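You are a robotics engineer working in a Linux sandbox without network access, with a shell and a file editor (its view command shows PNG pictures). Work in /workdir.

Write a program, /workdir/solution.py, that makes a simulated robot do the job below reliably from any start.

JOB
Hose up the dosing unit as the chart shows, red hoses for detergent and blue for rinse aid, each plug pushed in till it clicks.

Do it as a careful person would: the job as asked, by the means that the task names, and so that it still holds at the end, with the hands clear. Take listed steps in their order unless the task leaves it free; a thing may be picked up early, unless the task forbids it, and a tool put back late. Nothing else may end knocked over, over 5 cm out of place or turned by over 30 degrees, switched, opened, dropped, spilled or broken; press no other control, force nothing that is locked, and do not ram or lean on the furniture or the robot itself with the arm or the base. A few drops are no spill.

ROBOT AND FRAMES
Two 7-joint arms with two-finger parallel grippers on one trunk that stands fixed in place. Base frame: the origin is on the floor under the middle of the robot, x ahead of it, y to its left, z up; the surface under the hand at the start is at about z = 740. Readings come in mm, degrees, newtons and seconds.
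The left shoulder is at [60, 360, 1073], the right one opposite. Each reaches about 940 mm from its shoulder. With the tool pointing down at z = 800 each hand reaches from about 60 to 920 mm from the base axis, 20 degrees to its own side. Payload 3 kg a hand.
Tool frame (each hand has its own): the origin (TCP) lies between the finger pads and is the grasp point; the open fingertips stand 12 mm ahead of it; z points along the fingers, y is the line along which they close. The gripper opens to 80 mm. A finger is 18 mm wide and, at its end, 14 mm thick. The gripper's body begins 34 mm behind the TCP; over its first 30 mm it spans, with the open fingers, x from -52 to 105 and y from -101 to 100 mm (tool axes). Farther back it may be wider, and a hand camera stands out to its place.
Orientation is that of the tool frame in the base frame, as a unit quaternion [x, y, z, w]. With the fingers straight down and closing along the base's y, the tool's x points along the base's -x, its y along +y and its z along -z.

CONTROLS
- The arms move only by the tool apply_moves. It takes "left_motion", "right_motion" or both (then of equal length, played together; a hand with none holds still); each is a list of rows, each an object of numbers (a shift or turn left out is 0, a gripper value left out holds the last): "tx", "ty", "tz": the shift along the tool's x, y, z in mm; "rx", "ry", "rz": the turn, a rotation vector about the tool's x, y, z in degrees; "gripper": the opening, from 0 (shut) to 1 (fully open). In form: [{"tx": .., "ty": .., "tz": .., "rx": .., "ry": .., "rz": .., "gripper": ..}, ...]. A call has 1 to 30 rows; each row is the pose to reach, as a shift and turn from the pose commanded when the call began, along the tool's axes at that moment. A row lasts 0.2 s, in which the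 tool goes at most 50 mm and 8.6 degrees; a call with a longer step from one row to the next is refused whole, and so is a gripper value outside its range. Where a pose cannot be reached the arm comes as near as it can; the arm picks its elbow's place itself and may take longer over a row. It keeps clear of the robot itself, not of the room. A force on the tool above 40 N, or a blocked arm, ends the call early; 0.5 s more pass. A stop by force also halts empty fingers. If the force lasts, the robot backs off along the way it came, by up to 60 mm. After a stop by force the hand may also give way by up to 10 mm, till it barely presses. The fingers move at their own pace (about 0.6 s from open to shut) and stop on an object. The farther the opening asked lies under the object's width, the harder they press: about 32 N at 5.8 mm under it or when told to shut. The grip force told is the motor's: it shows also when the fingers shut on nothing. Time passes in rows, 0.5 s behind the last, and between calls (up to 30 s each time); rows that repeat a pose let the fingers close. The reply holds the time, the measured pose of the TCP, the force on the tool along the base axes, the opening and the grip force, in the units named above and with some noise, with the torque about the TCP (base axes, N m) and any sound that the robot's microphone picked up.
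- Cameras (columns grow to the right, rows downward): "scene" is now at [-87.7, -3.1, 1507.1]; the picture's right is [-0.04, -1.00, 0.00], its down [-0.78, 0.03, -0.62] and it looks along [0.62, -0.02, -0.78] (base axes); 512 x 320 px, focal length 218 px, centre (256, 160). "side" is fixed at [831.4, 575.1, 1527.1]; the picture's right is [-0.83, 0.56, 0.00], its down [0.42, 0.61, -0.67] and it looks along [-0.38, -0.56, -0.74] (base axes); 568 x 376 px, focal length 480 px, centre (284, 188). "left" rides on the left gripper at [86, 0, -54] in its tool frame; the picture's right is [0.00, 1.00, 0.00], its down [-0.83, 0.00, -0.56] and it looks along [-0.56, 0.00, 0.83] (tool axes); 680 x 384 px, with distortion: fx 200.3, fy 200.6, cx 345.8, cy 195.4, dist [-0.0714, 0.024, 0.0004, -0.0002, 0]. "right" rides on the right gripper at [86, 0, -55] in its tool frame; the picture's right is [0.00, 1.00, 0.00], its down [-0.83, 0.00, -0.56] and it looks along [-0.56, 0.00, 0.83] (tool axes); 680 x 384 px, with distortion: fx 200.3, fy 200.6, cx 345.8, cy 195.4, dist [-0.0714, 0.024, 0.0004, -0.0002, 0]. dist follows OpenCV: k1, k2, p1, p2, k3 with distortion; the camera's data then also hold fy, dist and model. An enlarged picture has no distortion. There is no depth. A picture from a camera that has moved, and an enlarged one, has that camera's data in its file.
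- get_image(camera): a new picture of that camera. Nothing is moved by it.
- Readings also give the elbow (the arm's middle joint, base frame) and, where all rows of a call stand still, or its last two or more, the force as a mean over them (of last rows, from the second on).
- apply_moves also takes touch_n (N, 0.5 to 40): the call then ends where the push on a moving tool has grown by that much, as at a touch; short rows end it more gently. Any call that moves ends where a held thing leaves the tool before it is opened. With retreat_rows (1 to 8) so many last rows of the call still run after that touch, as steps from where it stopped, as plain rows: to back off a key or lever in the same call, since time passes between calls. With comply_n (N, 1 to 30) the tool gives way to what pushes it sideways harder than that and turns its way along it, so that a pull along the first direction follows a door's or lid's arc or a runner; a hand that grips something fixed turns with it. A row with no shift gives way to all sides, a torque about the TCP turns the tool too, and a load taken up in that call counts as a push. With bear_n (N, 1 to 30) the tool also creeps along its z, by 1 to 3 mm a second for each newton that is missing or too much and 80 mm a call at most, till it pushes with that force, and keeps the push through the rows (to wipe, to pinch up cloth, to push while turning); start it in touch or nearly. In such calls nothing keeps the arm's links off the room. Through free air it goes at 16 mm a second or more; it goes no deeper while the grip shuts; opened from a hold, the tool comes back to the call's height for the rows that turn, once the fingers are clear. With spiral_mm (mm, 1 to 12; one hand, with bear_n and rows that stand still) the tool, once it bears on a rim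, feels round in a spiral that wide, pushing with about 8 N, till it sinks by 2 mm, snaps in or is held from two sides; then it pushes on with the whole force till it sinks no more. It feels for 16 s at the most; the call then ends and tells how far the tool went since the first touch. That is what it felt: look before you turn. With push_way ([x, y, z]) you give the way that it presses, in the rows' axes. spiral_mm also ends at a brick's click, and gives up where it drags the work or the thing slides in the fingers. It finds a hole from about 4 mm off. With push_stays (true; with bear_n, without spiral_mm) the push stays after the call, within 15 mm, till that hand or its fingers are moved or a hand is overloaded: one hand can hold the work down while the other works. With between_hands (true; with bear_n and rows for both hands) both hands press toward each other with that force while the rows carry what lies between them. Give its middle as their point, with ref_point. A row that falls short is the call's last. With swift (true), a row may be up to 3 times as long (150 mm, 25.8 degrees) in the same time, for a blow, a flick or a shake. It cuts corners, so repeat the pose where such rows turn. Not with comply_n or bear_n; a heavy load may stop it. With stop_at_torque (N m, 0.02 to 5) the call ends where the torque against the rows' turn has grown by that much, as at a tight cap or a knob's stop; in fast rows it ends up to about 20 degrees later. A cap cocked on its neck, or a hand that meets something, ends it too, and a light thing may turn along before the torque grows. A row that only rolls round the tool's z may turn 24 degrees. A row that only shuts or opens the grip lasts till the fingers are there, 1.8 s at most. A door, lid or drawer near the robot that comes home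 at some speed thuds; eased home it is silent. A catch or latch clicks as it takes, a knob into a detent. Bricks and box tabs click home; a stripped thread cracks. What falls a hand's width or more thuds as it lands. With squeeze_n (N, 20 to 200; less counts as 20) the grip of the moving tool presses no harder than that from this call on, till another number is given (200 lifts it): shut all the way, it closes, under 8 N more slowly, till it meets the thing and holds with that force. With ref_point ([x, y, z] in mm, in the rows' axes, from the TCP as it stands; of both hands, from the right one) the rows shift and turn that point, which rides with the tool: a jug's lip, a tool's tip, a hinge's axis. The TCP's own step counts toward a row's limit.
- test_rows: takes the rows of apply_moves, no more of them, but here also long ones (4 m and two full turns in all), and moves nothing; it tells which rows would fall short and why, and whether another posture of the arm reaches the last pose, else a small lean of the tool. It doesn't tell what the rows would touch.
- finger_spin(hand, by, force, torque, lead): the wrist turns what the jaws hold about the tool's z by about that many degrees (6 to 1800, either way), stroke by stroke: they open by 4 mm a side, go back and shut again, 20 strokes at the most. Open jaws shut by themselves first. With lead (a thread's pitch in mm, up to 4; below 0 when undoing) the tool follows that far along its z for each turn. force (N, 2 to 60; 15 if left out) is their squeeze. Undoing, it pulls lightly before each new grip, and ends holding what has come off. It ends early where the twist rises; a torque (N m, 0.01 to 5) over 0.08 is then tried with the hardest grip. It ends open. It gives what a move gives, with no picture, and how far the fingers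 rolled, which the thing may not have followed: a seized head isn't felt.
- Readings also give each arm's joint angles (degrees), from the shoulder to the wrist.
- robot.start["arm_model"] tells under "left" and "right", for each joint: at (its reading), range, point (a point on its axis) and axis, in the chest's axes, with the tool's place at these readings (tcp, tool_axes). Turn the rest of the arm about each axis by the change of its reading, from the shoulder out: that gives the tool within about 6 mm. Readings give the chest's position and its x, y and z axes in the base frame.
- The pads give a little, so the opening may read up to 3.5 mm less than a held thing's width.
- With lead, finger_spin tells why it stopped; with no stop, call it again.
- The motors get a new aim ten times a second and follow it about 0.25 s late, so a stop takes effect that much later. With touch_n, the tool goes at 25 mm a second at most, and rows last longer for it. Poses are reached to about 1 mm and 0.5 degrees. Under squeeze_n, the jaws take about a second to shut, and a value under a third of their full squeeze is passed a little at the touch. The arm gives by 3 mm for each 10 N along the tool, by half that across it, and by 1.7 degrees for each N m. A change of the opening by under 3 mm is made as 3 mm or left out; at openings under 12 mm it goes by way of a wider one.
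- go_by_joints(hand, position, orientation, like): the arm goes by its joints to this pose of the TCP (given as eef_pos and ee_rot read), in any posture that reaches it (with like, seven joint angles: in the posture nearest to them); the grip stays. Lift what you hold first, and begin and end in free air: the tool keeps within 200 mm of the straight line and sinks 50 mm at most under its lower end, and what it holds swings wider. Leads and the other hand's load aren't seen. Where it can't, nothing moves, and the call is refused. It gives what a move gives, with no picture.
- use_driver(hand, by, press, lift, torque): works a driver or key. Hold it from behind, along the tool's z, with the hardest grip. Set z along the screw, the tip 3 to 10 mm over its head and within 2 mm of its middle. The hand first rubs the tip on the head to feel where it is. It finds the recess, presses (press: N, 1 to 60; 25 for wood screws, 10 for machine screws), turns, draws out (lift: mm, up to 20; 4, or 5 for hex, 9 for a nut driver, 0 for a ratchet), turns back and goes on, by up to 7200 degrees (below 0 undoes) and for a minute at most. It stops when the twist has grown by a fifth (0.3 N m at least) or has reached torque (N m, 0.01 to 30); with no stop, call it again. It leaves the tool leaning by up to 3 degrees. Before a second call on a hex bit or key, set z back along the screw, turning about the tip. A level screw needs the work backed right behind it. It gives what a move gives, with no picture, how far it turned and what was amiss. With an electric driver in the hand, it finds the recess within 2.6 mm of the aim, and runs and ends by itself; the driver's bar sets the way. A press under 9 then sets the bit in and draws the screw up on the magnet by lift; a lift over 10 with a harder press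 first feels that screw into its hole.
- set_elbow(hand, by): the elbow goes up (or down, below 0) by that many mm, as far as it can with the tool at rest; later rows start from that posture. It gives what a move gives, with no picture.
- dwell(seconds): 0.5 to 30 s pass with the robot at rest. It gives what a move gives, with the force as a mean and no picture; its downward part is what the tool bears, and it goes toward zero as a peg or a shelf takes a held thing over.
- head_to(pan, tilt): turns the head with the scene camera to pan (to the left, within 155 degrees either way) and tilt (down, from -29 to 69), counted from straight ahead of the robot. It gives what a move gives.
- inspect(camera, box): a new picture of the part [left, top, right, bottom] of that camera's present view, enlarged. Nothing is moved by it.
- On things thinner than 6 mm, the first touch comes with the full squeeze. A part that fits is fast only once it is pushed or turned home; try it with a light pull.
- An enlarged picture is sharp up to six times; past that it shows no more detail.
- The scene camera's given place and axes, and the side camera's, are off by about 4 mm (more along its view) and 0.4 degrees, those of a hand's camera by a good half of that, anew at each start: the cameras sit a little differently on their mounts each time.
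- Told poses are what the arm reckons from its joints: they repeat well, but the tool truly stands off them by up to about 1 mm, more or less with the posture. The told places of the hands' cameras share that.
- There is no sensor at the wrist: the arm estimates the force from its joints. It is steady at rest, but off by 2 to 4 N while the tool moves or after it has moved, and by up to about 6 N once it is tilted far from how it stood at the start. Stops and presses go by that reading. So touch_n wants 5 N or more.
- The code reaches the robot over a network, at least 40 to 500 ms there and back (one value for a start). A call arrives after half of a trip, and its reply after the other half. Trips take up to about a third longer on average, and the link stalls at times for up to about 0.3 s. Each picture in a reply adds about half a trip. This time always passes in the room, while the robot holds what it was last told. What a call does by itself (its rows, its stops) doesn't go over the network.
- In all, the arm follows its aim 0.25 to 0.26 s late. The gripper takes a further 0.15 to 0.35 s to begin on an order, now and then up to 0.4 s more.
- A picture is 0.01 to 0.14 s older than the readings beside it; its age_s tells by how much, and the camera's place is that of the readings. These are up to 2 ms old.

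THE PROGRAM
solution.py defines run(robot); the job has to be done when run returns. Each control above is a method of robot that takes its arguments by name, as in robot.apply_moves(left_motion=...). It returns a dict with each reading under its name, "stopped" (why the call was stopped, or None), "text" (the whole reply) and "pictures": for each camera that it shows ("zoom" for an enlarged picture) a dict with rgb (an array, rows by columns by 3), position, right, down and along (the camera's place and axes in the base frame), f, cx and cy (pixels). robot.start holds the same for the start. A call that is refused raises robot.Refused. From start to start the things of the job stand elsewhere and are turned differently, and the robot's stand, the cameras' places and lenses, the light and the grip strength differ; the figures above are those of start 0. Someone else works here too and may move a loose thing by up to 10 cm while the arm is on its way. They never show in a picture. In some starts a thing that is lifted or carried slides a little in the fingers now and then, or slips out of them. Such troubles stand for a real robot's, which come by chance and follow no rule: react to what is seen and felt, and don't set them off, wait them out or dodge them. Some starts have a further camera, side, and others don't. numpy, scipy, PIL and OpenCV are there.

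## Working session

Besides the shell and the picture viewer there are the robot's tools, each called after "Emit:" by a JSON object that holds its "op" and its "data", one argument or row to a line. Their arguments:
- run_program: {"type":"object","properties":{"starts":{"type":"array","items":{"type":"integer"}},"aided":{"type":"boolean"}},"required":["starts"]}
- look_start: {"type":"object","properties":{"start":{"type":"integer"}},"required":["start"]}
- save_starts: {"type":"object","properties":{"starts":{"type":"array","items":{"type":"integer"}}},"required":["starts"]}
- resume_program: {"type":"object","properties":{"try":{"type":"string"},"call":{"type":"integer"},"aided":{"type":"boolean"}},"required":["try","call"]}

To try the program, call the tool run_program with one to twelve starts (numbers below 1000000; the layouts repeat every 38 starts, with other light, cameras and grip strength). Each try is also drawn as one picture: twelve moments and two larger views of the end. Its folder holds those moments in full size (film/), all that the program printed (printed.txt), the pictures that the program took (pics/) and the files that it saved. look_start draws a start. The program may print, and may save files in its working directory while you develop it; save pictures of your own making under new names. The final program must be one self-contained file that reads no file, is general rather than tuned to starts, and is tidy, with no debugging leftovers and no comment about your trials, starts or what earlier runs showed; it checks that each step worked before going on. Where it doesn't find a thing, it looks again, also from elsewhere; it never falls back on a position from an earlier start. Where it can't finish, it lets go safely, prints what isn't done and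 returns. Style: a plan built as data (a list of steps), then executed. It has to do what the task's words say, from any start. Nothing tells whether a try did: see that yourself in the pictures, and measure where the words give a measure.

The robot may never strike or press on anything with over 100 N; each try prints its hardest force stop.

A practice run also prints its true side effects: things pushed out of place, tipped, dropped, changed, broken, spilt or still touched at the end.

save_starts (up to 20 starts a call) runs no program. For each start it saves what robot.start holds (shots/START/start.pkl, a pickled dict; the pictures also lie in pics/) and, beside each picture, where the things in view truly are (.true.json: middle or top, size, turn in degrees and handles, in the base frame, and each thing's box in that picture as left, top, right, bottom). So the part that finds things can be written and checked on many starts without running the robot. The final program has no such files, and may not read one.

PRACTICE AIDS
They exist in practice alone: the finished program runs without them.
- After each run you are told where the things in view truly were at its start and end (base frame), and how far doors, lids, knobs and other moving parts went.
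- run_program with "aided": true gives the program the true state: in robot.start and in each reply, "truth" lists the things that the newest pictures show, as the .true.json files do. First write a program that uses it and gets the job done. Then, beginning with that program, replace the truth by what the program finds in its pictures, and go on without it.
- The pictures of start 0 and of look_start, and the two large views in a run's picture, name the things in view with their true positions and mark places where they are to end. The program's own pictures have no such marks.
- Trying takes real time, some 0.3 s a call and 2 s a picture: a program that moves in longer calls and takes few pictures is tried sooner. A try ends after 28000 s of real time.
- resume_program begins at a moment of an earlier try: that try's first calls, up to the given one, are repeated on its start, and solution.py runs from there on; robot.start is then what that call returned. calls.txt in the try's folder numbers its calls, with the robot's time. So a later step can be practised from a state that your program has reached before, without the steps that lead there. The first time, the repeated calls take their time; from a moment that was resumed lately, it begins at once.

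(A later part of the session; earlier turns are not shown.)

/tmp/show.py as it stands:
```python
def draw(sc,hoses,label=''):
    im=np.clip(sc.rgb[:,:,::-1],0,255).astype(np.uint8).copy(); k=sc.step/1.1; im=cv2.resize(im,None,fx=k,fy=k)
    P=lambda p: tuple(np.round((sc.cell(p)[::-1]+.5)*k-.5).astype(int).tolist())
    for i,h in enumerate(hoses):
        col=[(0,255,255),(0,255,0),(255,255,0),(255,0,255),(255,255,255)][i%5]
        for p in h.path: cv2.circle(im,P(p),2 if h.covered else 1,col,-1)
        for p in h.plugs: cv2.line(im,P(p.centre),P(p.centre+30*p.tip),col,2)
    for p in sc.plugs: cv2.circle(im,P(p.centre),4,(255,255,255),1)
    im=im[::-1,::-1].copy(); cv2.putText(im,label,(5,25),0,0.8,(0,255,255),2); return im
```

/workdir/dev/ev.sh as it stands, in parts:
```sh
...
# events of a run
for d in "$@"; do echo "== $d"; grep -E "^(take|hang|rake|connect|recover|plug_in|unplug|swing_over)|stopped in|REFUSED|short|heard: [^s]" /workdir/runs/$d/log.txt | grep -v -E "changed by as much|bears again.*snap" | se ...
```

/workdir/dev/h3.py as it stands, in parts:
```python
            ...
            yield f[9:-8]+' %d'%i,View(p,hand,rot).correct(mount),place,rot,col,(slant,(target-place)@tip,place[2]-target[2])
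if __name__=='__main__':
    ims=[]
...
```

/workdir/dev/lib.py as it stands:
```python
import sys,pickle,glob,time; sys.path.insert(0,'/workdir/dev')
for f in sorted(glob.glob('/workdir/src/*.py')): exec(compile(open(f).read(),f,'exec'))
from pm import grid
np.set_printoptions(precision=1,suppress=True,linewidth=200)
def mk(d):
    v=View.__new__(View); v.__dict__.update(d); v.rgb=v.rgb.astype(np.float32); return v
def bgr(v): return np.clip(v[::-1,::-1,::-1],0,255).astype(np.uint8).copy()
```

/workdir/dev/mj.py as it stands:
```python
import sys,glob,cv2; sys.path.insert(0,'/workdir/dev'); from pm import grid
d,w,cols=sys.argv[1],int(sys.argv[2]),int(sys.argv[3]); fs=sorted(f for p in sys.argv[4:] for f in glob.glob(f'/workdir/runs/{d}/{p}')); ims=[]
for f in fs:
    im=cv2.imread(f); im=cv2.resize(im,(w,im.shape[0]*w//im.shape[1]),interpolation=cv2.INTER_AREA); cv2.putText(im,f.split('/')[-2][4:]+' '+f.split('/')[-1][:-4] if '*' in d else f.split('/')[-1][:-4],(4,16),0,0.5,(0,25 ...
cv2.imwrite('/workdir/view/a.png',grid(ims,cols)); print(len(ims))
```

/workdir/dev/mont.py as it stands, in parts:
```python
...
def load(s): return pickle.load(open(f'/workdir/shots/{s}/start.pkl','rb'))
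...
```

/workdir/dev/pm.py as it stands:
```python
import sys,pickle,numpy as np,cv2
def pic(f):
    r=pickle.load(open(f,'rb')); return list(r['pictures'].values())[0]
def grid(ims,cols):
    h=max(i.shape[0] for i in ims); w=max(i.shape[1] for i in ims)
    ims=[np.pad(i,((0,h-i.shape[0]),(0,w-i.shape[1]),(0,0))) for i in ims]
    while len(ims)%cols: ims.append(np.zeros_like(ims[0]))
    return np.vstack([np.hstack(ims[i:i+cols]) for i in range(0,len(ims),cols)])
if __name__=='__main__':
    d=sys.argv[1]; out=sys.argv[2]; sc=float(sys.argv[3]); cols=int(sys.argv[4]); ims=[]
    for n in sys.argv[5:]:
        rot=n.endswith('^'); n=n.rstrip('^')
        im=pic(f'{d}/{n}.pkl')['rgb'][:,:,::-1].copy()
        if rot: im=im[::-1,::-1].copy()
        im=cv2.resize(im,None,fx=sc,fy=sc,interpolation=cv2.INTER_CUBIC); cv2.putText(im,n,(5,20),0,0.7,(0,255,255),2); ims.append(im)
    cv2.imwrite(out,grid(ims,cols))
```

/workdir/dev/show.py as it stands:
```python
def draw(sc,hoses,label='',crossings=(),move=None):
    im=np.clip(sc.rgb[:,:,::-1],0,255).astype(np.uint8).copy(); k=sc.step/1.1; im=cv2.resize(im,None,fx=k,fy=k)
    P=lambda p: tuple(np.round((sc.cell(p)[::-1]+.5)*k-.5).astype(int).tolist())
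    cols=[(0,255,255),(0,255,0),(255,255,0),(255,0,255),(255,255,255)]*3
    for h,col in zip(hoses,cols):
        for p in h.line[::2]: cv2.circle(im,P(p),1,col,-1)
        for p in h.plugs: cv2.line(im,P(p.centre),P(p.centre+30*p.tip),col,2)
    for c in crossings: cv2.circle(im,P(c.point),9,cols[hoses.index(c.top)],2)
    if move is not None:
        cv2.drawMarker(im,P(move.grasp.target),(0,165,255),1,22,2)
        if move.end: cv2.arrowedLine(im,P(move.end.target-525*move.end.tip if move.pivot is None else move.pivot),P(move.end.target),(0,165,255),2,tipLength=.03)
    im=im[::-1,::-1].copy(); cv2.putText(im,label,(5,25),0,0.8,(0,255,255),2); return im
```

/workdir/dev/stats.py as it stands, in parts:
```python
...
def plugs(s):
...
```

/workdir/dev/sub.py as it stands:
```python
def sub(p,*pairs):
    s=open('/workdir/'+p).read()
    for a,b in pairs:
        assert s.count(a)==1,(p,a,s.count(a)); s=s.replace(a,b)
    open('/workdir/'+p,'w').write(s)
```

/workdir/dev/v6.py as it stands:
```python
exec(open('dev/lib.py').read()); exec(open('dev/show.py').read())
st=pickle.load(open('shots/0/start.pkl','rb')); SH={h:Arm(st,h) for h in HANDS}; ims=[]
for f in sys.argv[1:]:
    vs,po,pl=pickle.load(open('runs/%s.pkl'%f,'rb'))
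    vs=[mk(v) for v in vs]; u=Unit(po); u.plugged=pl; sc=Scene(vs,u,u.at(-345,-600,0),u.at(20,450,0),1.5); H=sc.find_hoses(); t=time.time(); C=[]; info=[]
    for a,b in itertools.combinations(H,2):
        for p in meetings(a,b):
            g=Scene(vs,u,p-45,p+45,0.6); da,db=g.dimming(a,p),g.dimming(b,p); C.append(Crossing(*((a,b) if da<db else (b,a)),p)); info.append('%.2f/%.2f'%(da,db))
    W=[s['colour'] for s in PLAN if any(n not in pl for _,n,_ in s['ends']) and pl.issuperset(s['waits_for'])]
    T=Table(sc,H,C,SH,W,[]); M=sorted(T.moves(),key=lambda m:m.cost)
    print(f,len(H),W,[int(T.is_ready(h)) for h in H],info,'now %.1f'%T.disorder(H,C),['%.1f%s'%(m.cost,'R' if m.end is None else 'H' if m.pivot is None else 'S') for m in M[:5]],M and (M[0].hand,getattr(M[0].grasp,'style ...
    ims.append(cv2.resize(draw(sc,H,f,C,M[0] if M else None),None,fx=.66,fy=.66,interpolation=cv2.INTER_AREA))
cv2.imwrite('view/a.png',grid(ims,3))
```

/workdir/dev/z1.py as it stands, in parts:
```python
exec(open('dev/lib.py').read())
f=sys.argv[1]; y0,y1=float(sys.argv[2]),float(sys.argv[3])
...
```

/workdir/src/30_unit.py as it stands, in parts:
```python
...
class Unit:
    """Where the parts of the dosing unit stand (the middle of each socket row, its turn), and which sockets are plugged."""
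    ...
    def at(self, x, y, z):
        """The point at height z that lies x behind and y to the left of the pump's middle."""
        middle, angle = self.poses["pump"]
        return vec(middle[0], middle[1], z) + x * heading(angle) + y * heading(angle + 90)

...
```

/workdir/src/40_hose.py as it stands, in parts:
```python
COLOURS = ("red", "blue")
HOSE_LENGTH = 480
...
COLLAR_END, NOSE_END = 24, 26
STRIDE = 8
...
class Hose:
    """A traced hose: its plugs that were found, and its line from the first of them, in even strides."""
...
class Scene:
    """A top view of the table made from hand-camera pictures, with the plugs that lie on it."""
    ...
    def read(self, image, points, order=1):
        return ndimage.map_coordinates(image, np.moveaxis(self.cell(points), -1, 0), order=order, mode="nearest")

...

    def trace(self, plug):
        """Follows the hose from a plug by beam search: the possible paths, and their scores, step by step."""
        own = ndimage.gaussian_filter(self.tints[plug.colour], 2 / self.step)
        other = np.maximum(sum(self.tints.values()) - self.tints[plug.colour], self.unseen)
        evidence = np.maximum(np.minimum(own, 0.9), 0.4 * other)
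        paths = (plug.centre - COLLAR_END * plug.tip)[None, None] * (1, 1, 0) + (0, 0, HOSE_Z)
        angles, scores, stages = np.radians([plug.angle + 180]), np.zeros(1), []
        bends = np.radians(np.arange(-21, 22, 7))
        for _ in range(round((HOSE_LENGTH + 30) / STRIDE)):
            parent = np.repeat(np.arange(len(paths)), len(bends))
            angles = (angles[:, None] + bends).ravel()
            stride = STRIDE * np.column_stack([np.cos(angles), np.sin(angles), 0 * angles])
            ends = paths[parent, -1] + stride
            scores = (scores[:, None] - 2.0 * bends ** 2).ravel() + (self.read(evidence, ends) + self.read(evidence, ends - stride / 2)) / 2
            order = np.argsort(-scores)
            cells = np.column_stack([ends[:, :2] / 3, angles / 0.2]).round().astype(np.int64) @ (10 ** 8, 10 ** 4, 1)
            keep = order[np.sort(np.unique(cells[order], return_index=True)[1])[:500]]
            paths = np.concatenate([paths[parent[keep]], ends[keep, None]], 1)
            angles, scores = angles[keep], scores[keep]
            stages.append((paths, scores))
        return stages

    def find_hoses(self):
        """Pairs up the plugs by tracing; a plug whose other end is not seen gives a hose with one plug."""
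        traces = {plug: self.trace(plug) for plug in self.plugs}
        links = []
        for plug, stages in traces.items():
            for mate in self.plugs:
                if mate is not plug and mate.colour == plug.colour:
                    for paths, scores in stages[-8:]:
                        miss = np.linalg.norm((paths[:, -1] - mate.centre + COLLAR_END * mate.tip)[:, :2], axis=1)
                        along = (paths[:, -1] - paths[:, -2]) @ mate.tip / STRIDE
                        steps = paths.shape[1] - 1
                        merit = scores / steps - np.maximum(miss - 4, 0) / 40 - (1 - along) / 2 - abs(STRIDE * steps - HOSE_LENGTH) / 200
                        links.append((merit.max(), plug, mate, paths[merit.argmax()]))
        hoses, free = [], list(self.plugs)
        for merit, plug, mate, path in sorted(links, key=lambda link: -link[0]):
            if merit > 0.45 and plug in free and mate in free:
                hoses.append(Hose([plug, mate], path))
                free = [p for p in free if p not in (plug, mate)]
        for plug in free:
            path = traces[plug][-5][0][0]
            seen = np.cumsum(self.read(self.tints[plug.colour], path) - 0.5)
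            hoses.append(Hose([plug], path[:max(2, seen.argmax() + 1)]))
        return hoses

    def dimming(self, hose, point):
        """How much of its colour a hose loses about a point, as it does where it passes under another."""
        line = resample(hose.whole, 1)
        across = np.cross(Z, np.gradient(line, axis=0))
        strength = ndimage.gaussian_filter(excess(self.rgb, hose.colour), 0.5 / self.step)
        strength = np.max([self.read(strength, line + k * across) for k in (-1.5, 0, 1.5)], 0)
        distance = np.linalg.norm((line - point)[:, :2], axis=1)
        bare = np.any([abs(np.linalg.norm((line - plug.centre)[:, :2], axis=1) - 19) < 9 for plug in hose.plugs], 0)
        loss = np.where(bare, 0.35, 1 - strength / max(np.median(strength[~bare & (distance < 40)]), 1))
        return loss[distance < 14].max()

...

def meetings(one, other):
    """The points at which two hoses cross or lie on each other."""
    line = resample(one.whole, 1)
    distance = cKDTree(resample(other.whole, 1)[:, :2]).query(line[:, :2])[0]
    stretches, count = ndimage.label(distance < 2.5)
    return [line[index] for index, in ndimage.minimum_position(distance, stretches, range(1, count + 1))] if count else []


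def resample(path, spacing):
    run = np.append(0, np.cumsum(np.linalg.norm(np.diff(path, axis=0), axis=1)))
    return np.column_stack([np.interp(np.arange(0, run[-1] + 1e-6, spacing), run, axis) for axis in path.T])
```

View /workdir/view/a.png

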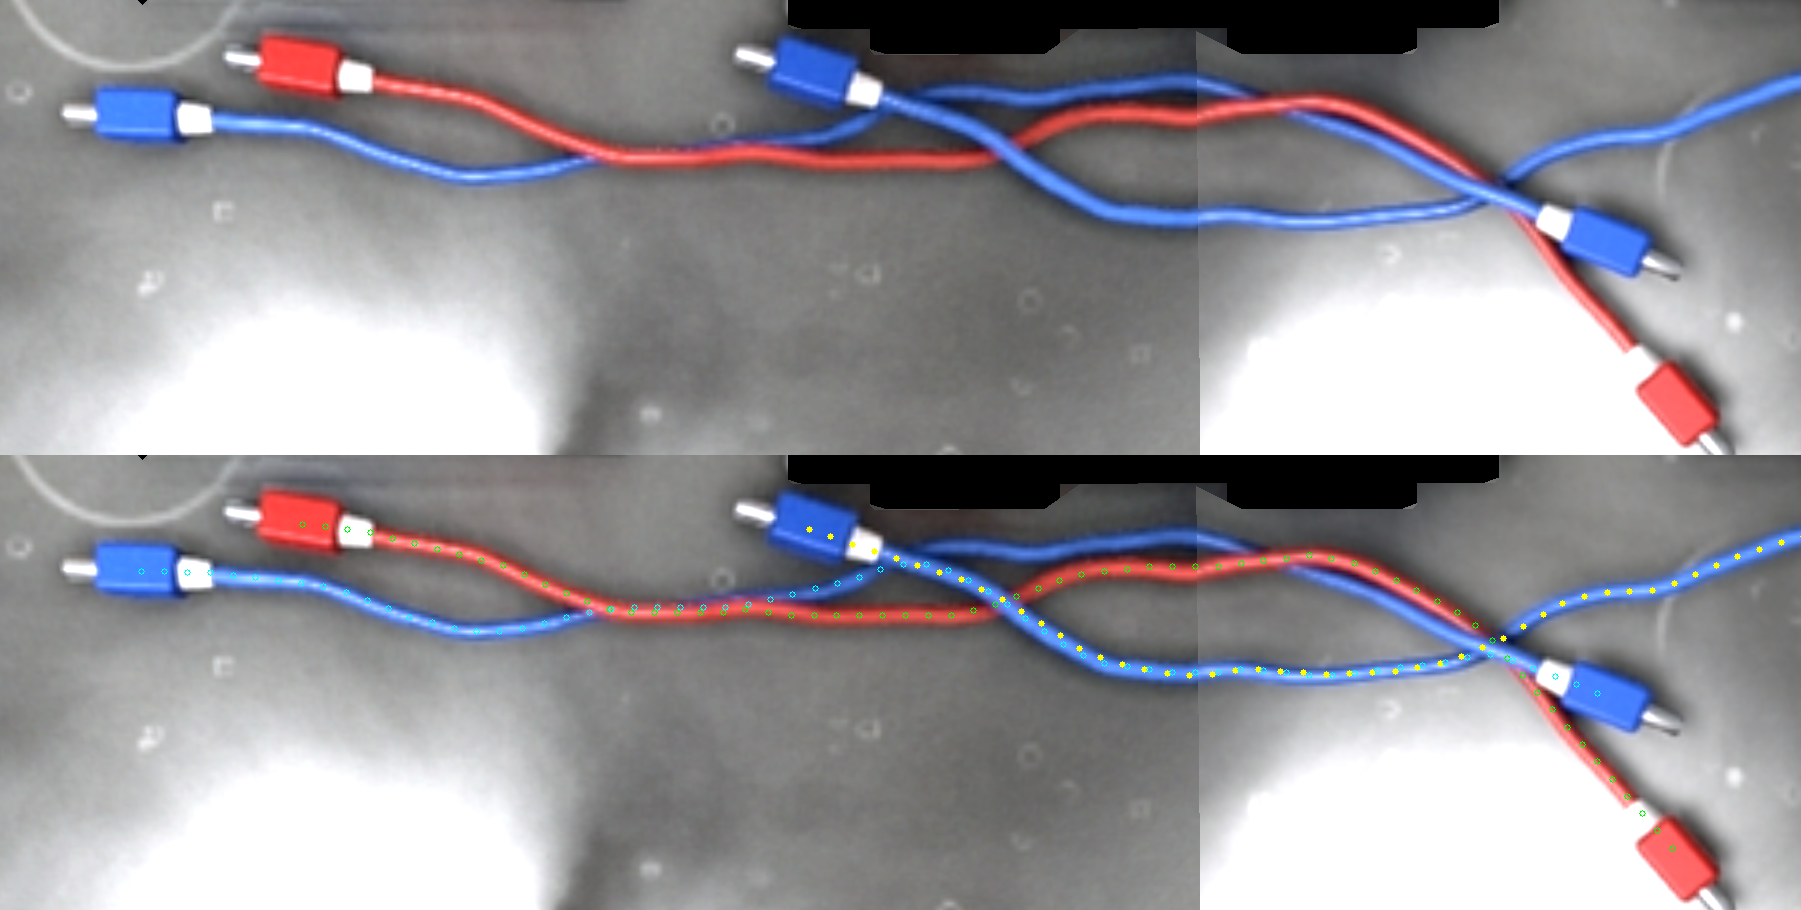

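```bash
cd /workdir && cp src/40_hose.py /tmp/40_old.py && python - <<'P'
exec(open('dev/sub.py').read())
sub('src/40_hose.py',('''    def trace(self, plug):
        """Follows the hose from a plug by beam search: the possible paths, and their scores, step by step."""
        own = ndimage.gaussian_filter(self.tints[plug.colour], 2 / self.step)
        other = np.maximum(sum(self.tints.values()) - self.tints[plug.colour], self.unseen)
        evidence = np.maximum(np.minimum(own, 0.9), 0.4 * other)
        paths =''','''    def evidence(self, colour, traced):
        """How much each point speaks for a further hose of a colour; it may run hidden under another, or out of sight."""
        covered = np.maximum(sum(self.tints.values()) - self.tints[colour], self.unseen)
        own = self.tints[colour].copy()
        for hose in traced:
            taken = own > 0
            taken[taken] = cKDTree(resample(hose.line, 2)[:, :2]).query(self.grid[taken][:, :2])[0] < 4
            covered[taken], own[taken] = 1, 0.4 * own[taken]
        return np.maximum(np.minimum(ndimage.gaussian_filter(own, 2 / self.step), 0.9), 0.4 * covered)

    def trace(self, plug, evidence):
        """Follows the hose from a plug by beam search: the possible paths, and their scores, step by step."""
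        paths ='''))
s=open('src/40_hose.py').read()
a=s.index('    def find_hoses('); b=s.index('    def dimming(')
s=s[:a]+'''    def pair_up(self, plugs, traced=()):
        """The hoses that best explain plugs of one colour, after their merit; a plug with no mate gives a hose with one plug."""
        evidence = self.evidence(plugs[0].colour, traced) if plugs else None
        traces, singles = {plug: self.trace(plug, evidence) for plug in plugs}, []
        for plug, stages in traces.items():
            path = stages[-5][0][0]
            seen = np.cumsum(self.read(self.tints[plug.colour], path) - 0.5)
            singles.append(Hose([plug], path[:max(2, seen.argmax() + 1)]))
        choices = [(0, singles)]
        for one, other in itertools.combinations(plugs, 2):
            merit, hose = max(link(one, other, traces[one]), link(other, one, traces[other]), key=lambda found: found[0])
            if merit > 0.45:
                further, hoses = self.pair_up([plug for plug in plugs if plug not in hose.plugs], (*traced, hose))
                choices.append((merit + further, [hose] + hoses))
        return max(choices, key=lambda choice: choice[0])

    def find_hoses(self):
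        return [hose for colour in COLOURS for hose in self.pair_up([plug for plug in self.plugs if plug.colour == colour])[1]]

'''+s[b:]
s=s.replace('''def meetings(one, other):''','''def link(plug, mate, stages):
    """The best of the paths traced from a plug that ends at its mate after a hose's length, as (merit, hose)."""
    found = []
    for paths, scores in stages[-8:]:
        miss = np.linalg.norm((paths[:, -1] - mate.centre + COLLAR_END * mate.tip)[:, :2], axis=1)
        along = (paths[:, -1] - paths[:, -2]) @ mate.tip / STRIDE
        steps = paths.shape[1] - 1
        merit = scores / steps - np.maximum(miss - 4, 0) / 40 - (1 - along) / 2 - abs(STRIDE * steps - HOSE_LENGTH) / 200
        found.append((merit.max(), paths[merit.argmax()]))
    merit, path = max(found, key=lambda one: one[0])
    return merit, Hose([plug, mate], path)


def meetings(one, other):''')
open('src/40_hose.py','w').write(s)
P
cat > dev/z2.py <<'P'
import os; os.environ['OMP_NUM_THREADS']=os.environ['OPENBLAS_NUM_THREADS']='1'
exec(open('dev/lib.py').read())
OLD=dict(globals()); exec(open('/tmp/40_old.py').read(),OLD)
def stats(sc,H):
    un=0
    for c in COLOURS:
        pts=sc.grid[ndimage.binary_opening(sc.tints[c]>0.5)][:,:2]; L=[resample(h.whole,2)[:,:2] for h in H if h.colour==c]; P=[p.centre[:2] for p in sc.plugs if p.colour==c]
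        if len(pts) and L: un+=((cKDTree(np.vstack(L)).query(pts)[0]>7)&(cKDTree(P).query(pts)[0]>26)).sum()*2.25/6
    return sum(len(h.plugs)==2 for h in H),round(un)
def one(f):
    try: vs,po,pl=pickle.load(open(f,'rb'))
    except Exception: return None
    vs=[mk(v) for v in vs]; u=Unit(po); u.plugged=pl; sc=Scene(vs,u,u.at(-345,-600,0),u.at(20,450,0),1.5)
    if max(sum(p.colour==c for p in sc.plugs) for c in COLOURS)<3: return None
    t=time.time(); H=sc.find_hoses(); t=time.time()-t
    sc.__class__=OLD['Scene']; H0=sc.find_hoses()
    key=lambda H:sorted(tuple(sorted(sc.plugs.index(p) for p in h.plugs)) for h in H)
    return f[5:-4],stats(sc,H0),stats(sc,H),key(H)==key(H0),round(t,1)
if __name__=='__main__':
    import multiprocessing as mp
    fs=[f for f in sorted(glob.glob('runs/0*_start*/s[0-9]*.pkl')) if f[5:8]>='013']
    R=[r for r in mp.Pool(os.cpu_count()).map(one,fs) if r]; print(len(fs),len(R),'max t',max(r[4] for r in R))
    for r in R:
        if r[1][0]!=r[2][0] or abs(r[1][1]-r[2][1])>15 or not r[3] or r[2][1]>60: print(*r)
P
nproc; time python dev/z2.py
```

```text
2
787 350 max t 1.1
013_start1/s04 (4, 17) (4, 0) True 1.1
013_start2/s10 (3, 18) (3, 0) True 0.7
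015_start0/s23 (2, 73) (2, 73) True 0.4
015_start0/s25 (2, 78) (2, 78) True 0.4
015_start27/s04 (3, 168) (3, 0) True 0.5
016_start29/s07 (3, 122) (3, 0) True 0.5
016_start30/s01 (4, 206) (4, 0) True 0.8
016_start30/s03 (4, 204) (4, 0) True 0.8
016_start30/s05 (4, 201) (4, 0) True 0.8
016_start30/s06 (4, 126) (4, 0) True 0.8
016_start30/s08 (4, 23) (4, 0) True 0.8
016_start30/s10 (4, 23) (4, 0) True 0.8
016_start30/s109 (2, 227) (2, 36) True 0.5
016_start30/s12 (4, 20) (4, 0) True 0.8
016_start30/s13 (4, 56) (4, 0) True 0.8
016_start30/s18 (3, 73) (3, 68) True 0.6
016_start30/s24 (3, 117) (3, 20) True 0.6
016_start30/s25 (3, 124) (3, 27) True 0.6
016_start30/s30 (3, 168) (3, 40) True 0.6
016_start34/s10 (3, 346) (3, 265) True 0.5
016_start34/s12 (3, 332) (3, 254) True 0.5
016_start34/s13 (3, 328) (3, 264) True 0.8
016_start34/s15 (3, 237) (3, 222) True 0.5
016_start34/s16 (3, 339) (3, 202) True 0.5
016_start34/s17 (3, 246) (3, 246) True 0.5
016_start34/s18 (2, 633) (3, 318) False 0.4
016_start34/s19 (3, 326) (3, 327) True 0.5
016_start34/s20 (3, 298) (3, 298) True 0.5
016_start34/s21 (2, 719) (2, 433) True 0.6
016_start34/s22 (3, 240) (3, 240) True 0.7
016_start34/s27 (3, 294) (3, 295) True 0.5
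016_start34/s28 (3, 314) (3, 312) True 0.5
016_start34/s29 (3, 394) (3, 304) True 0.5
016_start34/s34 (3, 389) (3, 290) True 0.5
016_start34/s39 (3, 254) (3, 254) True 0.5
016_start34/s40 (3, 290) (3, 289) True 0.8
016_start34/s41 (3, 389) (3, 255) True 0.5
016_start34/s42 (3, 398) (3, 243) True 0.5
016_start34/s43 (3, 316) (3, 316) True 0.5
016_start34/s49 (3, 308) (3, 308) True 0.6
016_start34/s55 (3, 292) (3, 292) True 0.7
016_start34/s61 (3, 280) (3, 280) True 0.6
016_start34/s67 (3, 277) (3, 277) True 0.7
016_start34/s73 (3, 278) (3, 278) True 0.7
018_start68/s01 (4, 202) (4, 0) True 0.7
018_start68/s02 (3, 200) (3, 0) True 0.5
018_start68/s04 (3, 38) (3, 3) True 0.5
018_start68/s06 (3, 30) (3, 4) True 0.5
018_start68/s07 (3, 27) (3, 2) True 0.5
018_start68/s09 (3, 28) (3, 0) True 0.5
018_start68/s10 (3, 210) (3, 0) True 0.5
019_start46/s13 (4, 113) (4, 0) True 0.8
023_start106/s01 (4, 200) (4, 0) True 0.8
023_start106/s04 (4, 195) (4, 0) True 0.8
023_start106/s05 (3, 192) (3, 0) True 0.5
real	3m54.711s
user	7m17.208s
sys	0m9.828s
```

```bash
cd /workdir && python dev/v6.py 023_start106/s01 023_start106/s04 023_start106/s05 018_start68/s01 018_start68/s02 018_start68/s10 015_start27/s04 016_start29/s07 019_start46/s13 | cut -c1-260; ls runs/023_start106/pics | sed -n '1,200p' | tr '\n' ' '; grep -n -E "^survey|hoses" runs/023_start106/log.txt | head -8 | cut -c1-200; sed -n '135,152p' runs/023_start106/calls.txt | tr '\n' ';'
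```

```text
023_start106/s01 4 ['red', 'blue'] [1, 0, 0, 0] ['2.06/0.06', '2.25/0.58', '0.05/102.87', '0.08/2.20', '2.26/0.16', '0.58/0.05', '0.35/0.19'] now 7.7 ['8.2R', '8.2R', '8.2R', '8.2R', '8.3R'] ('left', (15, 0))
023_start106/s04 4 ['red', 'blue'] [1, 0, 0, 0] ['2.30/0.58', '2.10/0.04', '2.30/0.35', '0.08/2.16', '0.09/97.95', '0.57/0.07', '0.35/0.24'] now 7.7 ['8.2R', '8.2R', '8.2R', '8.2R', '8.3R'] ('left', (25, 0))
023_start106/s05 3 ['blue', 'blue'] [0, 0, 0] ['2.04/0.05', '2.23/0.52', '0.05/93.06', '0.16/2.20', '2.21/0.35', '0.35/0.18', '0.52/0.04'] now 13.8 ['14.3R', '14.4R', '14.4R', '14.4R', '14.4R'] ('left', (15, 0))
018_start68/s01 4 ['red', 'blue'] [1, 0, 0, 0] ['2.33/0.35', '2.21/0.05', '0.08/64.19', '2.33/0.58', '0.08/2.26'] now 6.5 ['5.3S', '6.9R', '6.9R', '6.9R', '7.0R'] ('right', (0, 0, 1, 0, 6, 0))
018_start68/s02 3 ['blue', 'blue'] [0, 0, 0] ['0.06/70.35', '1.97/0.07', '2.37/0.35', '0.17/2.27', '2.36/0.54'] now 10.6 ['9.3S', '11.1R', '11.1R', '11.1R', '11.1R'] ('right', (0, 0, 1, 0, 6, 0))
018_start68/s10 3 ['blue', 'blue'] [0, 0, 0] ['81.11/0.06', '2.27/0.03', '0.25/2.00', '0.01/1.65'] now 6.5 ['1.8S', '2.6H', '4.1H', '4.4S', '5.8S'] ('left', (0, 0, 1, 0, 0, 0))
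015_start27/s04 3 ['blue', 'blue'] [0, 1, 0] ['0.03/2.09', '0.06/0.17'] now 3.3 ['1.6S', '1.9H', '2.1H', '3.0S', '3.5H'] ('right', (0, 12, 1, 0, 0, 0))
016_start29/s07 3 ['blue', 'blue'] [0, 0, 1] ['2.28/0.07'] now 1.5 ['1.4S', '1.5S', '1.9R', '1.9R', '1.9S'] ('left', (0, 12, 1, 0, 0, 0))
019_start46/s13 4 ['red', 'blue'] [0, 0, 1, 0] ['0.31/0.04', '0.10/0.04', '0.07/2.15', '0.03/2.21'] now 5.0 ['2.0S', '2.6H', '2.8H', '3.0S', '4.7S'] ('left', (0, 0, 1, 0, 0, 0))
000_left.json 000_left.png 000_right.json 000_right.png 000_scene.json 000_scene.png 000_side.json 000_side.png 002_zoom.json 002_zoom.png 003_zoom.json 003_zoom.png 006_zoom.json 006_zoom.png 007_zoom.json 007_zoom.png 008_zoom.json 008_zoom.png 009_zoom.json 009_zoom.png 012_zoom.json 012_zoom.png 013_zoom.json 013_zoom.png 014_zoom.json 014_zoom.png 015_zoom.json 015_zoom.png 018_zoom.json 018_zoom.png 019_zoom.json 019_zoom.png 020_zoom.json 020_zoom.png 021_zoom.json 021_zoom.png 025_zoom.json 025_zoom.png 026_zoom.json 026_zoom.png 027_zoom.json 027_zoom.png 035_zoom.json 035_zoom.png 046_zoom.json 046_zoom.png 056_zoom.json 056_zoom.png 080_zoom.json 080_zoom.png 091_zoom.json 091_zoom.png 093_zoom.json 093_zoom.png 094_zoom.json 094_zoom.png 095_zoom.json 095_zoom.png 102_zoom.json 102_zoom.png 112_zoom.json 112_zoom.png 121_zoom.json 121_zoom.png 122_zoom.json 122_zoom.png 130_zoom.json 130_zoom.png 142_zoom.json 142_zoom.png 149_zoom.json 149_zoom.png 167_zoom.json 167_zoom.png 168_zoom.json 168_zoom.png 169_zoom.json 169_zoom.png 176_zoom.json 176_zoom.png 197_zoom.json 197_zoom.png 207_zoom.json 207_zoom.png 208_zoom.json 208_zoom.png 215_zoom.json 215_zoom.png 224_zoom.json 224_zoom.png 232_zoom.json 232_zoom.png 233_zoom.json 233_zoom.png 234_zoom.json 234_zoom.png 254_zoom.json 254_zoom.png 255_zoom.json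 255_zoom.png 262_zoom.json 262_zoom.png 269_zoom.json 269_zoom.png 278_zoom.json 278_zoom.png 279_zoom.json 279_zoom.png 285_zoom.json 285_zoom.png 296_zoom.json 296_zoom.png 303_zoom.json 303_zoom.png 319_zoom.json 319_zoom.png 320_zoom.json 320_zoom.png 323_zoom.json 323_zoom.png 324_zoom.json 324_zoom.png 329_zoom.json 329_zoom.png 330_zoom.json 330_zoom.png 334_zoom.json 334_zoom.png 335_zoom.json 335_zoom.png 338_zoom.json 338_zoom.png 339_zoom.json 339_zoom.png 344_zoom.json 344_zoom.png 345_zoom.json 345_zoom.png 7:survey 0
10:   hoses [('blue', 1, [[-99.0, -391.0, 253], [-67.0, 116.0, 72]]), ('red', 4, [[-65.0, 294.0, 83], [-181.0, -188.0, 221]]), ('blue', 1, [[-82.0, 350.0, 90], [-125.0, -163.0, 251]]), ('red', 0, [[-2
66:survey 0
71:   hoses [('blue', 1, [[-99.0, -391.0, 253], [-67.0, 116.0, 72]]), ('red', 4, [[-65.0, 294.0, 83], [-181.0, -188.0, 221]]), ('red', 0, [[-190.0, 364.0, 87], [-243.0, -159.0, 264]]), ('blue', 2, [[-
141:survey 0
146:   hoses [('blue', 0, [[-67.0, 116.0, 72], [-99.0, -391.0, 253]]), ('red', 4, [[-65.0, 294.0, 83], [-181.0, -188.0, 221]]), ('blue', 2, [[-82.0, 350.0, 90], [-126.0, -163.0, 251]])]
183:survey 0
188:   hoses [('blue', 0, [[-153.0, 198.0, 51], [-231.0, -294.0, 273]])]
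135 226.9 s go_by_joints;136 227.3 s inspect;137 227.9 s inspect;138 229.1 s inspect;139 231.9 s go_by_joints;140 234.0 s go_by_joints;141 235.8 s go_by_joints;142 237.6 s go_by_joints;143 239.3 s apply_moves;144 239.7 s inspect;145 242.1 s apply_moves;146 243.4 s apply_moves;147 245.9 s apply_moves;148 247.6 s apply_moves;149 249.1 s apply_moves;150 250.4 s apply_moves;151 251.7 s apply_moves;152 253.6 s go_by_joints;
```

View /workdir/view/a.png

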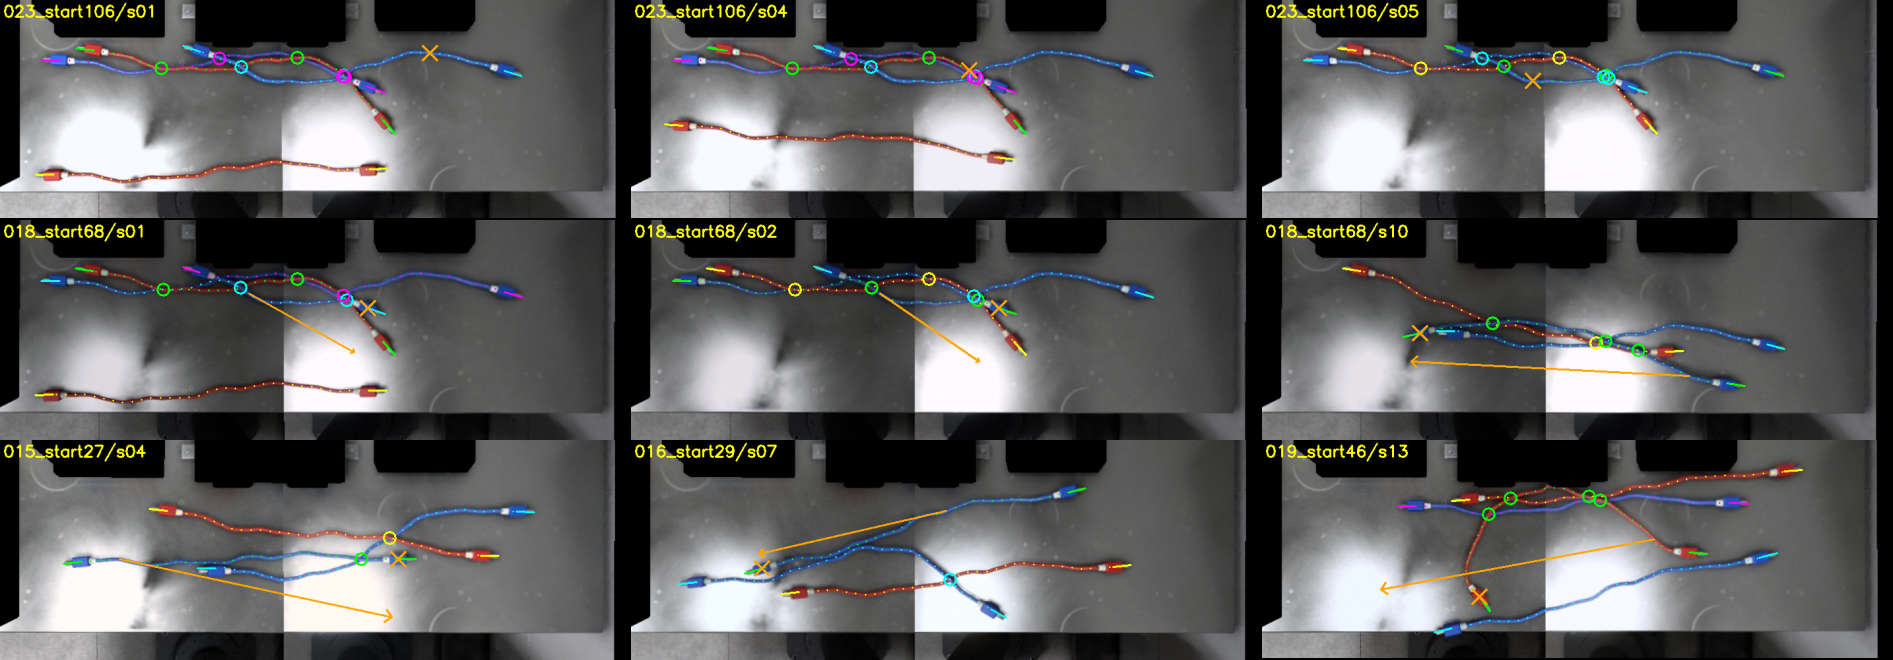

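```bash
cd /workdir && for s in 98 87; do echo == $s; grep -B14 -A1 "^recover" runs/023_start$s/log.txt | sed -E 's/array//g; s/ +/ /g; s/out of reach, approached as far as the arm can//' | cut -c1-210; done
```

```text
== 98
 #233 325s go_by l [ 457.9 199.7 1079.9] q[ 11 -12 8 128 6 78 16] g80.0 F[0 1 1] 
 hoses [('blue', 0, [[-77.0, 325.0, 95], [-57.0, -203.0, 275]])]
advance
rearrange 
park right
 #236 327s go_by r [ 418.4 -294.2 1079.4] q[-12 -28 20 142 9 74 -22] g80.0 F[0 0 0] 
 #237 328s go_by r [ 378.2 -380.1 1079.5] q[-17 -44 12 155 9 67 -57] g80.0 F[0 0 0] 
rake_out left [ 487.3 -129.1 743. ]
 #238 330s go_by l [ 477.4 35.6 1002.8] q[ 43 4 -3 122 -8 59 52] g80.0 F[0 0 0] 
 #239 332s go_by l [ 496.9 -128.5 925.2] q[ 74 26 -24 111 -27 36 90] g80.0 F[-1 0 0] 
 #240 333s apply l [ 497.1 -128.6 826.9] q[ 74 38 -24 109 -28 27 95] g80.0 F[-1 0 0] 
look_closely left [ 487.3 -129.1 743. ]
 corrected [3.5 0.5 1. ] [-0. 1. 0.]
 #242 335s apply l [ 493.5 -126.1 823.1] q[ 74 38 -24 109 -28 28 96] g46.6 F[-1 0 0] stopped in row 4 (left hand): the force on the tool passed its limit at 47 N (the readings are from after the 
recover
 #244 336s dwell 
== 87
 #249 361s apply r [418.8 227.5 871. ] q[ 65 34 -4 103 -42 35 95] g0.0 F[0 1 0] 
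survey 0
 #250 362s go_by r [431.7 64.2 940.3] q[ 49 14 4 119 -25 52 65] g0.0 F[0 1 1] 
 #251 364s go_by r [ 444.2 -97.7 1010. ] q[ 37 -1 0 128 -9 68 38] g0.0 F[-1 1 0] 
 #252 366s go_by r [ 457.5 -260.2 1079.8] q[ 7 -15 5 131 4 78 10] g0.0 F[0 0 0] 
 #253 367s go_by l [ 418.3 319.8 1079.9] q[ 8 -25 -1 141 0 76 -17] g80.0 F[0 0 0] 
 #254 369s go_by l [ 457.6 149.9 1080.1] q[ 16 -9 8 125 7 77 21] g80.0 F[0 0 1] 
 hoses [('blue', 0, [[-60.0, -163.0, 277], [-123.0, 355.0, 86]])]
advance
rearrange 
park right
 #257 372s go_by r [ 416.9 -344.6 1080.4] q[ -2 -28 4 143 2 74 -23] g0.0 F[0 0 1] 
 #258 373s go_by r [ 376.7 -429.5 1080.1] q[-14 -41 1 155 1 66 -58] g0.0 F[0 1 0] 
take left (([425.1, 325.2, 748.5]), ([0.1, 1. , 0. ]), 17, (20, -12, -1, 0, 0, 0))
recover
 #260 375s dwell 
--
 #302 439s go_by l [ 354.9 -64.4 1163. ] q[ -2 -2 60 104 -8 87 -63] g16.2 F[ 0 -2 -1] 
 #303 440s go_by l [ 350.9 -121.1 1203.5] q[ 4 12 64 89 -17 94 -99] g16.2 F[ 0 -1 -1] 
 #304 442s go_by l [ 347.9 -176.5 1245.5] q[ 2 23 80 83 -35 92 -138] g16.2 F[-2 0 0] 
 #305 444s go_by l [ 344.7 -233.3 1286.6] q[ 9 37 89 73 -51 92 -180] g16.2 F[-2 0 0] 
 #306 450s dwell 
 #307 450s apply l [ 344.8 -222.5 1278.8] q[ 4 37 92 77 -50 91 -180] g16.2 F[-1 0 0] left hand : row 1 (row 1: the arm would meet the other arm; short by 13.0 mm and 1.0 degrees)
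 #308 REFUSED go_by_joints it found no way there; nothing moved
 #309 REFUSED go_by_joints it found no way there; nothing moved
 #310 REFUSED go_by_joints it found no way there; nothing moved
 #311 452s apply l [ 344.8 -222.8 1278.6] q[ 5 37 91 77 -50 91 -180] g16.2 F[-1 0 0] left hand : row 1 (row 1: the arm would meet the other arm; short by 28.0 mm and 2.0 degrees)
 #312 453s apply l [ 344.8 -222.8 1278.6] q[ 5 37 92 77 -50 91 -180] g16.2 F[-1 0 0] left hand : row 1 (row 1: the arm would meet the other arm; short by 30.0 mm and 1.0 degrees)
 #313 454s apply l [ 344.8 -222.8 1278.6] q[ 5 37 92 77 -50 91 -180] g16.2 F[-1 0 0] left hand : row 1 (row 1: the arm would meet the other arm; short by 30.0 mm and 1.0 degrees)
 #314 454s apply l [ 344.8 -222.8 1278.6] q[ 5 37 92 77 -50 91 -180] g16.2 F[-1 0 0] left hand : row 1 (row 1: the arm would meet the other arm; short by 30.0 mm and 1.0 degrees)
 #315 455s apply l [ 344.8 -222.8 1278.6] q[ 5 37 92 77 -50 91 -180] g16.2 F[-1 0 0] left hand : row 1 (row 1: the arm would meet the other arm; short by 30.0 mm and 1.0 degrees)
recover
 #317 457s dwell 
```

```bash
cd /workdir && awk '/#260 /{f=1} f{print} /#345 /{exit}' runs/023_start87/log.txt | grep -v -E "#(30[89]|31[0-5]) " | sed -E 's/array//g; s/ +/ /g; s/out of reach, approached as far as the arm can//; s/ F\[[^]]*\]//' | cut -c1-150; python dev/mj.py 023_start76 470 4 'd0[3-9]_top.jpg' 'd1?_top.jpg' 'd20_top.jpg'
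```

```text
 #260 375s dwell 
 #261 376s apply l [ 458.1 150.3 1080. ] q[ 16 -9 8 125 7 77 21] g80.0 
 #262 377s apply l [ 417.6 150. 1079.7] q[ 17 -15 9 132 9 77 22] g80.0 
 #263 379s apply r [ 376.9 -429.4 1080.1] q[-14 -41 1 155 1 66 -58] g29.0 
 #264 380s apply l [ 417.7 149.8 1079.8] q[ 17 -15 9 131 9 77 22] g80.0 
park left
 #265 381s go_by l [ 397.7 320.3 1079.3] q[ 8 -30 -1 145 0 76 -16] g80.0 
 #266 383s go_by l [ 378.1 490.8 1079.6] q[ -2 -39 -17 152 -12 66 -56] g80.0 
 #267 385s apply r [ 377. -429.6 1079.9] q[-14 -41 1 155 1 66 -58] g79.8 
park right
 #268 386s go_by r [ 377. -429.6 1079.9] q[-14 -41 1 155 1 66 -58] g79.8 
survey 0
 #269 388s go_by r [ 417.5 -344.1 1079.9] q[ -1 -28 3 144 2 73 -23] g79.8 
 #270 389s go_by r [ 457.3 -259.6 1080.3] q[ 8 -15 4 131 4 78 11] g79.8 
 #271 391s go_by l [ 418.2 320.2 1079.6] q[ 9 -26 -2 142 0 75 -17] g80.0 
 #272 393s go_by l [ 458.3 149.5 1080. ] q[ 13 -9 11 125 7 77 21] g80.0 
 hoses [('blue', 0, [[-123.0, 355.0, 85], [-60.0, -163.0, 277]])]
advance
rearrange 
park right
 #275 396s go_by r [ 416.7 -345. 1079.7] q[ -1 -28 2 143 3 74 -22] g79.8 
 #276 397s go_by r [ 376.6 -429.9 1080. ] q[-13 -41 1 155 0 66 -58] g79.8 
take left (([425.1, 325.3, 748.5]), ([0.1, 1. , 0. ]), 17, (20, -12, -1, 0, 0, 0))
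 #277 399s go_by l [ 452.6 179.2 1054.9] q[ 3 -7 25 127 -7 79 -13] g80.0 
 #278 401s go_by l [ 448. 208.1 1030.1] q[-11 -5 43 129 -20 82 -50] g80.0 
 #279 402s go_by l [ 442.6 237.2 1006. ] q[-26 4 59 127 -30 92 -89] g80.0 
 #280 404s go_by l [437.5 266.2 980.8] q[ -53 23 86 130 -44 99 -125] g80.0 
 #281 406s go_by l [432.2 296.1 956. ] q[ -77 43 104 144 -62 91 -161] g80.0 
 #282 408s go_by l [426.8 325.4 931.4] q[ -97 58 107 159 -83 78 -204] g80.0 
 #283 409s apply l [427.4 325. 831.1] q[ -84 54 84 158 -99 70 -194] g80.0 
look_closely left (([425.1, 325.3, 748.5]), ([0.1, 1. , 0. ]), 17, (20, -12, -1, 0, 0, 0))
 corrected [-1.1 0.9 0. ] [0.1 1. 0. ]
 #285 411s apply l [429.2 326.6 821.6] q[ -83 54 82 157 -102 68 -195] g29.2 
 #286 412s apply l [421.6 326.7 783.7] q[ -78 56 73 157 -109 68 -191] g29.2 
 #287 414s apply l [421.2 326.6 761.1] q[ -75 57 69 155 -113 68 -189] g29.2 ['touch_n'] 
 #288 416s apply l [420.9 326.9 761.5] q[ -75 57 69 155 -113 68 -190] g16.2 
 #289 417s apply l [420.9 326.5 786.7] q[ -79 56 74 157 -108 68 -192] g16.2 
 #290 418s apply l [428.5 326.7 816.2] q[ -83 54 81 157 -103 68 -195] g16.2 
 #291 418s apply l [431.5 326.9 830.2] q[ -85 54 84 157 -100 68 -197] g16.2 
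hang left (([378.3, 290.4, 748.5]), ([0.1, 1. , 0. ]), 17, (20, -12, -1, 0, 0, 0))
 #292 421s go_by l [422.8 303. 854. ] q[ -76 37 88 152 -74 65 -141] g16.2 
 #293 423s go_by l [413.4 279.2 878.6] q[-69 24 87 146 -44 65 -98] g16.2 
 #294 425s go_by l [404.4 254.9 901.7] q[-46 7 69 141 -20 68 -51] g16.2 
 #295 426s go_by l [395. 231.7 925.8] q[-43 -3 67 141 -4 69 -10] g16.2 
 #296 428s go_by l [386. 207.4 949.5] q[-37 -21 68 145 4 65 16] g16.2 
 #297 430s go_by l [377.2 183.3 973.6] q[-26 -36 63 151 17 59 55] g16.2 
 #298 432s go_by l [367.4 159.7 997.7] q[-24 -56 68 154 33 58 100] g16.2 
 #299 434s go_by l [ 364.3 104.8 1039.1] q[-17 -39 58 143 21 66 55] g16.2 
 #300 435s go_by l [ 361.4 47.7 1080.1] q[-12 -28 56 132 13 72 17] g16.2 
 #301 437s go_by l [ 357.6 -8.3 1121.5] q[ -5 -15 54 118 4 80 -14] g16.2 
 #302 439s go_by l [ 354.9 -64.4 1163. ] q[ -2 -2 60 104 -8 87 -63] g16.2 
 #303 440s go_by l [ 350.9 -121.1 1203.5] q[ 4 12 64 89 -17 94 -99] g16.2 
 #304 442s go_by l [ 347.9 -176.5 1245.5] q[ 2 23 80 83 -35 92 -138] g16.2 
 #305 444s go_by l [ 344.7 -233.3 1286.6] q[ 9 37 89 73 -51 92 -180] g16.2 
 #306 450s dwell 
 #307 450s apply l [ 344.8 -222.5 1278.8] q[ 4 37 92 77 -50 91 -180] g16.2 left hand : row 1 (row 1: the arm would meet the other arm; short by 13.0 m
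recover
 #317 457s dwell 
 #318 458s apply r [ 376.9 -429.7 1080. ] q[-13 -41 1 155 0 66 -58] g79.8 
 #319 459s apply r [ 376.9 -429.7 1080. ] q[-13 -41 1 155 0 66 -58] g79.8 
park right
 #320 460s go_by r [ 376.9 -429.7 1080. ] q[-13 -41 1 155 0 66 -58] g79.8 
hang left (([378.3, 290.4, 748.5]), ([0.1, 1. , 0. ]), 17, (20, -12, -1, 0, 0, 0))
 #321 462s go_by l [ 349.9 -127.2 1208.6] q[ 25 8 52 96 -49 96 -167] g16.2 
 #322 464s go_by l [ 355.8 -31.9 1138.1] q[ 40 -3 30 119 -48 89 -164] g16.2 
 #323 466s go_by l [ 362.1 64.1 1068.3] q[ 83 -15 -17 140 -55 80 -169] g16.2 
 #324 468s go_by l [367.6 159.9 997.4] q[ 108 -49 -60 150 -61 84 -186] g16.2 
 #325 471s go_by l [ 362. 61. 1069.2] q[ 85 -10 -18 137 -54 86 -173] g16.2 
 #326 472s go_by l [ 356.3 -37.6 1141.5] q[ 62 -1 9 117 -49 91 -170] g16.2 
 #327 474s go_by l [ 350.4 -134.9 1214.6] q[ 32 11 47 93 -52 100 -168] g16.2 
 #328 REFUSED go_by_joints it found no way there; nothing moved
 #329 REFUSED go_by_joints it found no way there; nothing moved
 #330 REFUSED go_by_joints it found no way there; nothing moved
 #331 476s apply l [ 348.7 -162.1 1233.2] q[ 29 10 48 89 -44 93 -175] g16.2 left hand : row 3 (row 3: the arm would meet the other arm; short by 19.0 
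 #332 481s dwell 
 #333 483s apply l [ 351.8 -128.8 1208.8] q[ 17 -4 42 104 -7 71 -206] g16.2 
 #334 485s go_by l [ 358.5 -10.8 1089.8] q[ -4 8 68 110 -28 96 -184] g16.2 
 #335 487s go_by l [365. 107.7 971.8] q[ -55 46 108 145 -62 83 -179] g16.2 
 #336 490s apply l [375.7 289.5 785.9] q[ -71 48 75 161 -103 65 -179] g16.0 
 #337 492s apply l [375.3 290.1 765.7] q[ -67 49 69 159 -107 64 -176] g16.0 ['touch_n'] stopped in row 5 (left hand): the force on the tool changed by
 overhangs False
let_go left 29
 #339 493s apply l [375.4 290.1 765.8] q[ -67 49 69 159 -107 64 -176] g29.0 
 #340 495s apply l [375.5 290.2 795.5] q[ -66 28 73 161 -95 46 -177] g29.0 
 #341 496s apply l [415.5 290.4 866.3] q[ -88 27 98 159 -78 49 -194] g29.0 
 #342 498s apply l [415.6 290.4 866.1] q[ -88 27 98 159 -78 49 -194] g79.6 
survey 0
 #343 500s go_by l [424. 262.3 908.9] q[ -59 19 89 144 -53 75 -147] g79.6 
 #344 502s go_by l [431.7 234.3 951.4] q[ -32 4 63 134 -28 78 -111] g79.6 
 #345 503s go_by l [441.4 206.1 995. ] q[-21 -4 50 132 -15 76 -65] g79.6 
18
```

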